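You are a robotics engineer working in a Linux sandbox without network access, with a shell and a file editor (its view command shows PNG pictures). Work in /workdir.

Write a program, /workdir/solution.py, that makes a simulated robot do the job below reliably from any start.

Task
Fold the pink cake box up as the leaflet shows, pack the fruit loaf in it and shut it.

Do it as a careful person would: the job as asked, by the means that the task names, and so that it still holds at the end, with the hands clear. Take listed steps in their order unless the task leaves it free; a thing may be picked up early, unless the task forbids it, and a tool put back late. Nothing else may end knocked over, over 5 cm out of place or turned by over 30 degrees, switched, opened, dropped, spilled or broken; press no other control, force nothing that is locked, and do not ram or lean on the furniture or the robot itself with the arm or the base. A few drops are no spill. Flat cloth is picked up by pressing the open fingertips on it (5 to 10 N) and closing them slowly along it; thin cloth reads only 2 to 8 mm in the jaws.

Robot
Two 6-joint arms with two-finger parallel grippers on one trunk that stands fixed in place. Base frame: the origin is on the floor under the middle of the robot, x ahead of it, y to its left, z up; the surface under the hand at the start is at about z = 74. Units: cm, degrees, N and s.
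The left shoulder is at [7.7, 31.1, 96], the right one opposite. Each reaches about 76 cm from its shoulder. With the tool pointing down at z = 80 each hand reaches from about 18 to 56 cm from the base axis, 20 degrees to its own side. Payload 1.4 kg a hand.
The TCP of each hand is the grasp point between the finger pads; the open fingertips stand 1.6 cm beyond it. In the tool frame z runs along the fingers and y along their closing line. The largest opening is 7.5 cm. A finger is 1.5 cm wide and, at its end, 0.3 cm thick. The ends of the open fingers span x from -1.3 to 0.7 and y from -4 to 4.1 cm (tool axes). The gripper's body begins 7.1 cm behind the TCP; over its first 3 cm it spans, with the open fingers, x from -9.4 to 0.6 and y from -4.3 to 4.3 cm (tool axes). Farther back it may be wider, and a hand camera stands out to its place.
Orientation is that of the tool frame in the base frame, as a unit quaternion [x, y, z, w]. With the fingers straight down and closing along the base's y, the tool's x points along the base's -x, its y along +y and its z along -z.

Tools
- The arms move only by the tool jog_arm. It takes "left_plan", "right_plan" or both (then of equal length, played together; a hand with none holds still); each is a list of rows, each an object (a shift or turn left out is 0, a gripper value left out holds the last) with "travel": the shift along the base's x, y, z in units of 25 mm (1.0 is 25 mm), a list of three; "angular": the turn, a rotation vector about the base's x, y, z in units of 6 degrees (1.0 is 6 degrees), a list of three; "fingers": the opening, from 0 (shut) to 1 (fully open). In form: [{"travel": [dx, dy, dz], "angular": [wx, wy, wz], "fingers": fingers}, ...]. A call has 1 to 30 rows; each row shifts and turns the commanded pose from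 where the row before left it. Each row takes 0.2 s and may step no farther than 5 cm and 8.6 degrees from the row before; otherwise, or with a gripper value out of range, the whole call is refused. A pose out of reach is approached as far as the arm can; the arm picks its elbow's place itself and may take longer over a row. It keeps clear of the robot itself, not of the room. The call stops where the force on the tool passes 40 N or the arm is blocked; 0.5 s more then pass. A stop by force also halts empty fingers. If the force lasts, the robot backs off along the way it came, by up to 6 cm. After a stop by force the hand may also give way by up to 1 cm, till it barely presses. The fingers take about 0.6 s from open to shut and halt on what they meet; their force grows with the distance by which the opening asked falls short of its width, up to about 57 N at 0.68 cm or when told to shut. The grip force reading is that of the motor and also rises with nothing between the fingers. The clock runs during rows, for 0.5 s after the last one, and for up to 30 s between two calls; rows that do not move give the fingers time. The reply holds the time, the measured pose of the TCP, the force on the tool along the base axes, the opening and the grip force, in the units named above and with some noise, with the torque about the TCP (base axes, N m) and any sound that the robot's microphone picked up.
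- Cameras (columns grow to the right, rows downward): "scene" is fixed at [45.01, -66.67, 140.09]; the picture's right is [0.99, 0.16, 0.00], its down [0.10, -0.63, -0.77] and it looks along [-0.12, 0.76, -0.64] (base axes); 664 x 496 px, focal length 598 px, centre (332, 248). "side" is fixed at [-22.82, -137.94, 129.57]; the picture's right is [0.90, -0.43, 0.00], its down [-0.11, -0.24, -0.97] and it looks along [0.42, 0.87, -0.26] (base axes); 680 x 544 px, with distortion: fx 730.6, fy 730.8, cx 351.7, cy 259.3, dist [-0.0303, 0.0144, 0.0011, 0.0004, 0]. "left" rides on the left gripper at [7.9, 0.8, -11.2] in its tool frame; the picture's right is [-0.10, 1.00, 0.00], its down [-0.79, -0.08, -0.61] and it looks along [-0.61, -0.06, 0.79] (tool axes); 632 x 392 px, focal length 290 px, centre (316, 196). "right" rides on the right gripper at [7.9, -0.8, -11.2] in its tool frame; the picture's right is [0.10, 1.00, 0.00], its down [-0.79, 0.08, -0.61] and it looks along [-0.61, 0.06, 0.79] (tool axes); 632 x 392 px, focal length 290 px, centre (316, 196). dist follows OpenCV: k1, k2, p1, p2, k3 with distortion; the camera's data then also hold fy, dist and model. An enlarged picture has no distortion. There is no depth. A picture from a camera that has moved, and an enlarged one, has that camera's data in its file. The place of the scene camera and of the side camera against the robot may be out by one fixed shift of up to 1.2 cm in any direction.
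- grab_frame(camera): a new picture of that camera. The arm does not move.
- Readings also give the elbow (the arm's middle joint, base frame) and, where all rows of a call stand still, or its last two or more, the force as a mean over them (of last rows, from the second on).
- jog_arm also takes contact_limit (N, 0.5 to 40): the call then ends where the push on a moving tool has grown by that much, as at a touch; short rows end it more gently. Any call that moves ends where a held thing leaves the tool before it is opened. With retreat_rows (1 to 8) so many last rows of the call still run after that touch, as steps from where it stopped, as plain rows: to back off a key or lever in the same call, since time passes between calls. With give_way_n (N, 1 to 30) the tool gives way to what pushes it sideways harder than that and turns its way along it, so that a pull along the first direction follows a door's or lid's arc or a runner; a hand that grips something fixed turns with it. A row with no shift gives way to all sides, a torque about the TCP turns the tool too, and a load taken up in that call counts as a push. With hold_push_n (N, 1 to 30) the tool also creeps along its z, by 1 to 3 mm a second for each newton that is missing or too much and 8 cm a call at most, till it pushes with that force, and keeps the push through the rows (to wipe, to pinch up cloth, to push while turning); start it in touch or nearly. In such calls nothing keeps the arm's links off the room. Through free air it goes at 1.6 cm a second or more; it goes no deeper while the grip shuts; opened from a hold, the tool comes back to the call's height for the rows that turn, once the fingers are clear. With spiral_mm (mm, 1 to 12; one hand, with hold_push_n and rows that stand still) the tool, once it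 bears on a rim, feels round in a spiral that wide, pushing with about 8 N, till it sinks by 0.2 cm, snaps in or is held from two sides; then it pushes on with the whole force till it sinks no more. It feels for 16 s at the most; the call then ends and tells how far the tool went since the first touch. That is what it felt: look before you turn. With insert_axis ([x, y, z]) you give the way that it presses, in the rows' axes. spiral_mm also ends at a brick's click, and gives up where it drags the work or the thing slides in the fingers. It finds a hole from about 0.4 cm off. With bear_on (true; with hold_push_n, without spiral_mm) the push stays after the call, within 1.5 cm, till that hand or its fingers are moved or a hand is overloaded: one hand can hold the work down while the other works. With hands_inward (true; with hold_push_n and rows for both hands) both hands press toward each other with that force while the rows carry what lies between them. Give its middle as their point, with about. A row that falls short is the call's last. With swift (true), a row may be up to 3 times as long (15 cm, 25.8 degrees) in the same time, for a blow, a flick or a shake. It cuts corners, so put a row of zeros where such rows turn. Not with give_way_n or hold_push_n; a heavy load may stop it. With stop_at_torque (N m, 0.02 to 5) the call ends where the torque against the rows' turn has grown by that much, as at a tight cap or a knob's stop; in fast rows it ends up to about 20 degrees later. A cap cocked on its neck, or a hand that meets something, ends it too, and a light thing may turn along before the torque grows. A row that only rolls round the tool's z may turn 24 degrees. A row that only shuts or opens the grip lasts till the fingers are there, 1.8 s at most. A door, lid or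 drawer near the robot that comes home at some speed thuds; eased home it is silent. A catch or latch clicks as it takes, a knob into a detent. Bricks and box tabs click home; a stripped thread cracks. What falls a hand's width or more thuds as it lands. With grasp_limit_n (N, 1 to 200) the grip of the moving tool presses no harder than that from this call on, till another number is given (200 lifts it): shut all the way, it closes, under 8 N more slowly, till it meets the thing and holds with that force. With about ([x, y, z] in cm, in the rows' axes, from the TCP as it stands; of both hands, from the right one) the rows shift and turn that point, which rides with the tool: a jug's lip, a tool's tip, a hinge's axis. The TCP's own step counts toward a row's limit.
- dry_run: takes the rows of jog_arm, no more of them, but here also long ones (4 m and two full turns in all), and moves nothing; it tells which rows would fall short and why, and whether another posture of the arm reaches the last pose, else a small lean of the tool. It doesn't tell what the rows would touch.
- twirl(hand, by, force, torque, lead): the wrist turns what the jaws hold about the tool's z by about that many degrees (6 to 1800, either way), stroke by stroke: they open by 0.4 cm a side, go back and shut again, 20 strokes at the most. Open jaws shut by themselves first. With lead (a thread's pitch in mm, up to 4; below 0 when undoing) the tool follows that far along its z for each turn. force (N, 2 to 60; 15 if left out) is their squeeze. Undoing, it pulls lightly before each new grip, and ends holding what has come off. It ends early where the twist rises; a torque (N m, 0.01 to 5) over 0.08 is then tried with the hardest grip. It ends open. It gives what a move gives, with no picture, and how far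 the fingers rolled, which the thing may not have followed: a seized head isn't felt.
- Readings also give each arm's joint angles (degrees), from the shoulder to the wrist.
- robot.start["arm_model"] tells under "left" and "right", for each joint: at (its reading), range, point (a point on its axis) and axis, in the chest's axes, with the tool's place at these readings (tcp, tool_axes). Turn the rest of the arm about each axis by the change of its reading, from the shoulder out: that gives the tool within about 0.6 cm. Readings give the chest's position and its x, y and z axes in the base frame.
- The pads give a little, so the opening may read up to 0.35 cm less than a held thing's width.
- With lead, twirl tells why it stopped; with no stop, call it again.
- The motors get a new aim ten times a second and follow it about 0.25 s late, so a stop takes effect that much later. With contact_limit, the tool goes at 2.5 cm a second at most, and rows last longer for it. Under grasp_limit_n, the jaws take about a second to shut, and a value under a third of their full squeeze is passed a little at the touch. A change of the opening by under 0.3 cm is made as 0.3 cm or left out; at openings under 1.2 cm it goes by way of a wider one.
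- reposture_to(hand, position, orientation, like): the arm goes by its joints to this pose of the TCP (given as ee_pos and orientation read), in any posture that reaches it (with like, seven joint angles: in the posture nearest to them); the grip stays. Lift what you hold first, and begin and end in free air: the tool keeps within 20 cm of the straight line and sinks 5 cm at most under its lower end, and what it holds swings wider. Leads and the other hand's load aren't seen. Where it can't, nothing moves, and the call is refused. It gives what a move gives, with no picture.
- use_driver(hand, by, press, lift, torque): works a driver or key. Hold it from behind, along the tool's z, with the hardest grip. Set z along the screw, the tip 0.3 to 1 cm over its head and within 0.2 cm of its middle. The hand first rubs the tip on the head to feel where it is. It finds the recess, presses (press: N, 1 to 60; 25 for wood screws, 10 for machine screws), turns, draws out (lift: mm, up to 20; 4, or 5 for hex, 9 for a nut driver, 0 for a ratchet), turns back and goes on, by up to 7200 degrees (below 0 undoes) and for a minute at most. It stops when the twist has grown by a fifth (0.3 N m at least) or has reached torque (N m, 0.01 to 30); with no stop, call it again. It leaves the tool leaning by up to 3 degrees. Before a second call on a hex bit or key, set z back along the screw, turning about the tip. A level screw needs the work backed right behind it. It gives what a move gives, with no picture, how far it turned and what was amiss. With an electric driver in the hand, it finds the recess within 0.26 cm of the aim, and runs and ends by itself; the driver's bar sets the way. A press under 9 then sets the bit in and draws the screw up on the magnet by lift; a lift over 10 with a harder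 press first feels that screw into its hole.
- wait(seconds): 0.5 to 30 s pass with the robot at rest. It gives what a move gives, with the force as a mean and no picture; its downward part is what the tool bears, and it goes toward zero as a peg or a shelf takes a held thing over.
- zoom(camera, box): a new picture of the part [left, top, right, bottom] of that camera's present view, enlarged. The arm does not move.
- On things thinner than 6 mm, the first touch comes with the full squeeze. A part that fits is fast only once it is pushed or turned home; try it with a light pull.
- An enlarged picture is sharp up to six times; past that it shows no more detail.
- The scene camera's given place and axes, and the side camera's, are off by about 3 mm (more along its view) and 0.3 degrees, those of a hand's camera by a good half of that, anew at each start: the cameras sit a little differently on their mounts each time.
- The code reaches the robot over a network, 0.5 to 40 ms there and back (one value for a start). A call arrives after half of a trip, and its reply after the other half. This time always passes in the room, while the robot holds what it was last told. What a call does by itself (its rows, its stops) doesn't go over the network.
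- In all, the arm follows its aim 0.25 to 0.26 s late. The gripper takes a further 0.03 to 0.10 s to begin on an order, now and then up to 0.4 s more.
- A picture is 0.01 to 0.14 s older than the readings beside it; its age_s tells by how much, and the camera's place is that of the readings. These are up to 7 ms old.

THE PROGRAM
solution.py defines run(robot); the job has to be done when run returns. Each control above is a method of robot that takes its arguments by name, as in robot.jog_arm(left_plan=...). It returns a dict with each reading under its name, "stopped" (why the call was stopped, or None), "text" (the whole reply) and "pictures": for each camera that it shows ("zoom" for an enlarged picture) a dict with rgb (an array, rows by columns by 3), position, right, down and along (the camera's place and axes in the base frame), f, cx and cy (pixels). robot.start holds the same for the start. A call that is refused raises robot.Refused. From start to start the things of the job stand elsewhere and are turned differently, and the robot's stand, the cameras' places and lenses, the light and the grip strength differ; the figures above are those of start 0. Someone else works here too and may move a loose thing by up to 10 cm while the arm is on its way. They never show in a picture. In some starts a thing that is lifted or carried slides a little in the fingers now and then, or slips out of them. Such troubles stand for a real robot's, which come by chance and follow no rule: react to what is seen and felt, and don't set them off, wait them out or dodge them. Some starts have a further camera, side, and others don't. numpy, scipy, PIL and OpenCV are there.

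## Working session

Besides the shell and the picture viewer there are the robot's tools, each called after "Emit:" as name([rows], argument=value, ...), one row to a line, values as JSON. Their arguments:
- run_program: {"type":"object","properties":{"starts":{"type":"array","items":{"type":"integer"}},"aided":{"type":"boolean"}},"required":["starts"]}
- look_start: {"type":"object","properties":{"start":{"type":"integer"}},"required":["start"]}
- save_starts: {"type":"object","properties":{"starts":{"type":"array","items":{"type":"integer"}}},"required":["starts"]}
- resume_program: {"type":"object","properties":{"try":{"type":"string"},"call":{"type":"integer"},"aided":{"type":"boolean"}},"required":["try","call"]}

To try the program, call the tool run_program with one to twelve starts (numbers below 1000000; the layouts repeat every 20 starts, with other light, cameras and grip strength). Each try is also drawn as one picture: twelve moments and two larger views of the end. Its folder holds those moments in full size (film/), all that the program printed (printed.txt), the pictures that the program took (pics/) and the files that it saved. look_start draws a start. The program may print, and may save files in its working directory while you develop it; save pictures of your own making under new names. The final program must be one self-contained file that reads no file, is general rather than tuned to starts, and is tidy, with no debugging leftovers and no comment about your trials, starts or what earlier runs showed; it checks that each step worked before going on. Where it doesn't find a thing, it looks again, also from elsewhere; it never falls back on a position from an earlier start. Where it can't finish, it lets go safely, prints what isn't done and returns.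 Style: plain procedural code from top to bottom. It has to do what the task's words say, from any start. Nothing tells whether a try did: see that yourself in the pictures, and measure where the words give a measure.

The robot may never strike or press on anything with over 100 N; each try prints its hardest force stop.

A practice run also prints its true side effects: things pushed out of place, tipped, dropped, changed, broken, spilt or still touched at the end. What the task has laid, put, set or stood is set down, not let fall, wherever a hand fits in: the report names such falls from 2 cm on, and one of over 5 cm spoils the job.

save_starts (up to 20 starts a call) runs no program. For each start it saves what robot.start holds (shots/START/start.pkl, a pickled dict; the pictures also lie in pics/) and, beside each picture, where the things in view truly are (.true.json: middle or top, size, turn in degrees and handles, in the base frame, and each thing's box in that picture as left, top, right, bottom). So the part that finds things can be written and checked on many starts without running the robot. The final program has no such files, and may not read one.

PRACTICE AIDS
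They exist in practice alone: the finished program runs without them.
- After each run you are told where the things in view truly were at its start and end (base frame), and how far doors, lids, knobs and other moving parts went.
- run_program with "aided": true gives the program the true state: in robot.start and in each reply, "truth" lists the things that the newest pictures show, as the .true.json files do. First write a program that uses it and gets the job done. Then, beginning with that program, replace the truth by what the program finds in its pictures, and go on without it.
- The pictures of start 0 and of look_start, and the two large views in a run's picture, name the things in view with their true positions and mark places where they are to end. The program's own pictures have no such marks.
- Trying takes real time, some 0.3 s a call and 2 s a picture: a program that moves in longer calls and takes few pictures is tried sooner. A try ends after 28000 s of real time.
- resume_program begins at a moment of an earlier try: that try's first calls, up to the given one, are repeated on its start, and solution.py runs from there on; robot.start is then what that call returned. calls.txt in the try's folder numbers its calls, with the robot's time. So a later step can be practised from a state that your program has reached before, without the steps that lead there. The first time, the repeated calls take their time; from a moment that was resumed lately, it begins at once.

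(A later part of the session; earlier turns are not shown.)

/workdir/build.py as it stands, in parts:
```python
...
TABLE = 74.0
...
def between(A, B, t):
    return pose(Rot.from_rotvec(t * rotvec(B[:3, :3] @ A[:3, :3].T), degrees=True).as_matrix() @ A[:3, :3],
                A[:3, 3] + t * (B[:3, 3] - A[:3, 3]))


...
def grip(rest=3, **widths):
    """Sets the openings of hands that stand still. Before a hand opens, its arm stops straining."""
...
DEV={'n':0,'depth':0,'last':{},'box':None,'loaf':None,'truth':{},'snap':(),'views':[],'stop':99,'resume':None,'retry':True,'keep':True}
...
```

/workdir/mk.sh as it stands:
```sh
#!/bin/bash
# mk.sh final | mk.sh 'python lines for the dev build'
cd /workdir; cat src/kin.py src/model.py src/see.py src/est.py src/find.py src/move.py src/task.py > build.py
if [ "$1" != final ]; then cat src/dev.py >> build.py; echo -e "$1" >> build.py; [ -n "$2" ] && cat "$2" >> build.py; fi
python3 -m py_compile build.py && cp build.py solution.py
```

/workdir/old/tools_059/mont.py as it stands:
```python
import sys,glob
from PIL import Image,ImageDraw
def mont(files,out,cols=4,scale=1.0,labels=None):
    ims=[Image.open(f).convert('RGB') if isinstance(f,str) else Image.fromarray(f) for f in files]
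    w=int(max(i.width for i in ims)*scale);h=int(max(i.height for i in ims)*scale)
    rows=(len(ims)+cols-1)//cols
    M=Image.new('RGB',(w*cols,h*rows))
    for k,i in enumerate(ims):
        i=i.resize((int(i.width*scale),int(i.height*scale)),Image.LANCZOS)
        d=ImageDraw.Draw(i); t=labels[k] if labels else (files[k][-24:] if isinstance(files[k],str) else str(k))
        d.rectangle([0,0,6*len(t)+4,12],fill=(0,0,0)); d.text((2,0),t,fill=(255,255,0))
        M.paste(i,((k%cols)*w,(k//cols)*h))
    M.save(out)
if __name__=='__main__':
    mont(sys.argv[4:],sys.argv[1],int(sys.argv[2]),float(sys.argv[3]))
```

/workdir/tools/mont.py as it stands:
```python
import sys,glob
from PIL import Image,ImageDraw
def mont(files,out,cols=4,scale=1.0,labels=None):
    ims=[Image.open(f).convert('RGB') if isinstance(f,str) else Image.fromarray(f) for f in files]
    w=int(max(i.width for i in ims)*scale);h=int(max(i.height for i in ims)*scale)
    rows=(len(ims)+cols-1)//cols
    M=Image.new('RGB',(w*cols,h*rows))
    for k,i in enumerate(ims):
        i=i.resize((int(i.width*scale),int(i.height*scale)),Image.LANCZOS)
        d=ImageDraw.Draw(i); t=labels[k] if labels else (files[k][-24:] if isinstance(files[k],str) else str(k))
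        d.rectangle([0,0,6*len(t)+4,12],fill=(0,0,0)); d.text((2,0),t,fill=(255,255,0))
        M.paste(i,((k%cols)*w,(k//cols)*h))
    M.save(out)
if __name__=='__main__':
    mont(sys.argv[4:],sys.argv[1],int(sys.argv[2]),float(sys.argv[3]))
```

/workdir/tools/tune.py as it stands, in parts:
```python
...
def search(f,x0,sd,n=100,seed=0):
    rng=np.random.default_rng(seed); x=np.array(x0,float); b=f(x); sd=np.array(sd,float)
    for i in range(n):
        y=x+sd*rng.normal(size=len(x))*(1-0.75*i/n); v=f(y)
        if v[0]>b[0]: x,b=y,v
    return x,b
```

```bash
cd /workdir && for d in runs/096* runs/097*; do echo == $d; grep -E "lock_front|click|TROUBLE|STOP" $d/log.txt | head -24 | cut -c1-140; done
```

```text
== runs/096_start23
 m lock_front:1189 #184 t339 fearL 90 fearR 90 inner 90 top 79 <88.9 78.7 90.1> | box [38.3 -5.1 4. ] | r tip [-2.8 -4.3 1.6] off [-0.2 0.5 
 g lock_front:1191 #186 t341 inner 108 top 70 <89.8 69.9 108.5> | box [38.3 -4.8 4. ] | r tip [-2.6 -4.3 1.9] off [0. 0.5 0.1] F [2. 0. -2.]
 g lock_front:1191 #187 t342 <89.8 69.8 108.5> | r tip [-2.6 -4.3 2. ] off [-0. 0.4 0.2] F [1. 1. -3.] w 1.25
 g lock_front:1191 #189 t344 inner 103 top 77 <89.7 76.9 102.8> | r tip [-2.6 -4.3 1.9] off [-0. 0.5 0.1] F [-0. -0. 1.] w 0.96
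  NOTE 190 heard: click, click
 m lock_front:1192 #190 t345 inner 98 top 82 <89.6 82.3 98.1> | r tip [-2.8 -4.6 0.5] off [-0.2 0.1 -0.5] F [0. 0. 4.] w 0.96
 g lock_front:1194 #191 t346 <89.9 82.2 98.3> | r tip [-2.8 -4.6 0.5] off [-0.2 0.1 -0.5] F [1. 1. 8.] w 0.89
 g lock_front:1194 #193 t348 <89.5 82.1 97.1> | r tip [-2.8 -4.5 0.6] off [-0.2 0.2 -0.4] F [-0. 1. -0.] w 1.27
 g lock_front:1194 #195 t350 <89.5 82.1 97.1> | r tip [-2.9 -4.5 0.6] off [-0.3 0.3 -0.4] F [-0. 1. 0.] w 2.98
 m lock_front:1197 #196 t352 <89.5 82.1 97.1> | r tip [-2.7 -4.5 7.4] off [-0.1 0.3 -0.1] F [1. -1. -4.] w 2.98
 g lock_front:1198 #197 t353 <89.5 82.1 97.1> | r tip [-2.7 -4.5 7.5] off [-0.1 0.3 0. ] F [-1. -0. -2.] w 0.00
LOOK 6 lock_front:1199 #198 agree 144/144 err [-0.1  0.5  0.1]  cpu 0.1
 m lock_front:1201 #201 t359 <89.5 91.9 87.3> | r tip [-2.7 -4.6 7.3] off [-0.1 0.1 -0.2] F [0. -2. -3.] w 3.00
STOP 8 #201 t359
== runs/097_start29
 m lock_front:1189 #205 t368 inner 88 top 80 <88.9 79.9 88.2> | box [38.7 -5.4 2. ] | r tip [-2.8 -4.5 1.5] off [-0.2 0.2 -0.3] F [2. 0. -3.
 g lock_front:1191 #207 t370 inner 98 top 74 <89.2 74.1 97.8> | r tip [-2.9 -4.5 1.7] off [-0.3 0.2 -0.1] F [-0. -1. -4.] w 1.63
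 g lock_front:1191 #209 t372 top 80 <89.6 80.0 99.1> | box [38.5 -4.9 1. ] | r tip [-3. -4.5 1.8] off [-0.4 0.2 0. ] F [1. -0. -2.] w 1.29
  NOTE 210 heard: click, click
 g lock_front:1191 #210 t373 <89.5 80.8 98.3> | r tip [-3. -4.5 1.9] off [-0.4 0.2 0.1] F [1. 1. -2.] w 1.29
 m lock_front:1192 #211 t375 front 90 top 83 <90.2 82.9 97.6> | r tip [-3.2 -4.6 0.4] off [-0.6 0.1 -0.6] F [-0. 0. 8.] w 0.87
 g lock_front:1194 #212 t376 <90.2 82.9 97.6> | r tip [-3.2 -4.6 0.4] off [-0.6 0.1 -0.6] F [0. -0. 7.] w 0.87
 g lock_front:1194 #214 t378 <89.5 82.8 96.4> | r tip [-3.2 -4.6 0.5] off [-0.6 0.2 -0.5] F [1. 1. 1.] w 1.29
 g lock_front:1194 #216 t379 <89.5 82.8 96.4> | r tip [-3.2 -4.7 0.5] off [-0.6 0.1 -0.5] F [2. 0. 1.] w 3.00
 m lock_front:1197 #217 t381 <89.5 82.8 96.4> | r tip [-2.8 -4.5 7.6] off [-0.2 0.2 0.1] F [-1. -1. -3.] w 3.00
 g lock_front:1198 #218 t383 <89.5 82.8 96.4> | r tip [-2.7 -4.5 7.8] off [-0.1 0.3 0.3] F [1. 1. -2.] w 0.00
LOOK 6 lock_front:1199 #219 agree 136/136 err [-0.6 -0.1  0. ] inner 100/96 cpu 0.1
 m lock_front:1201 #222 t388 <89.5 91.9 87.4> | r tip [-2.7 -4.7 7.5] off [-0.1 0. -0. ] F [-0. -1. -4.] w 3.00
STOP 8 #222 t388
```

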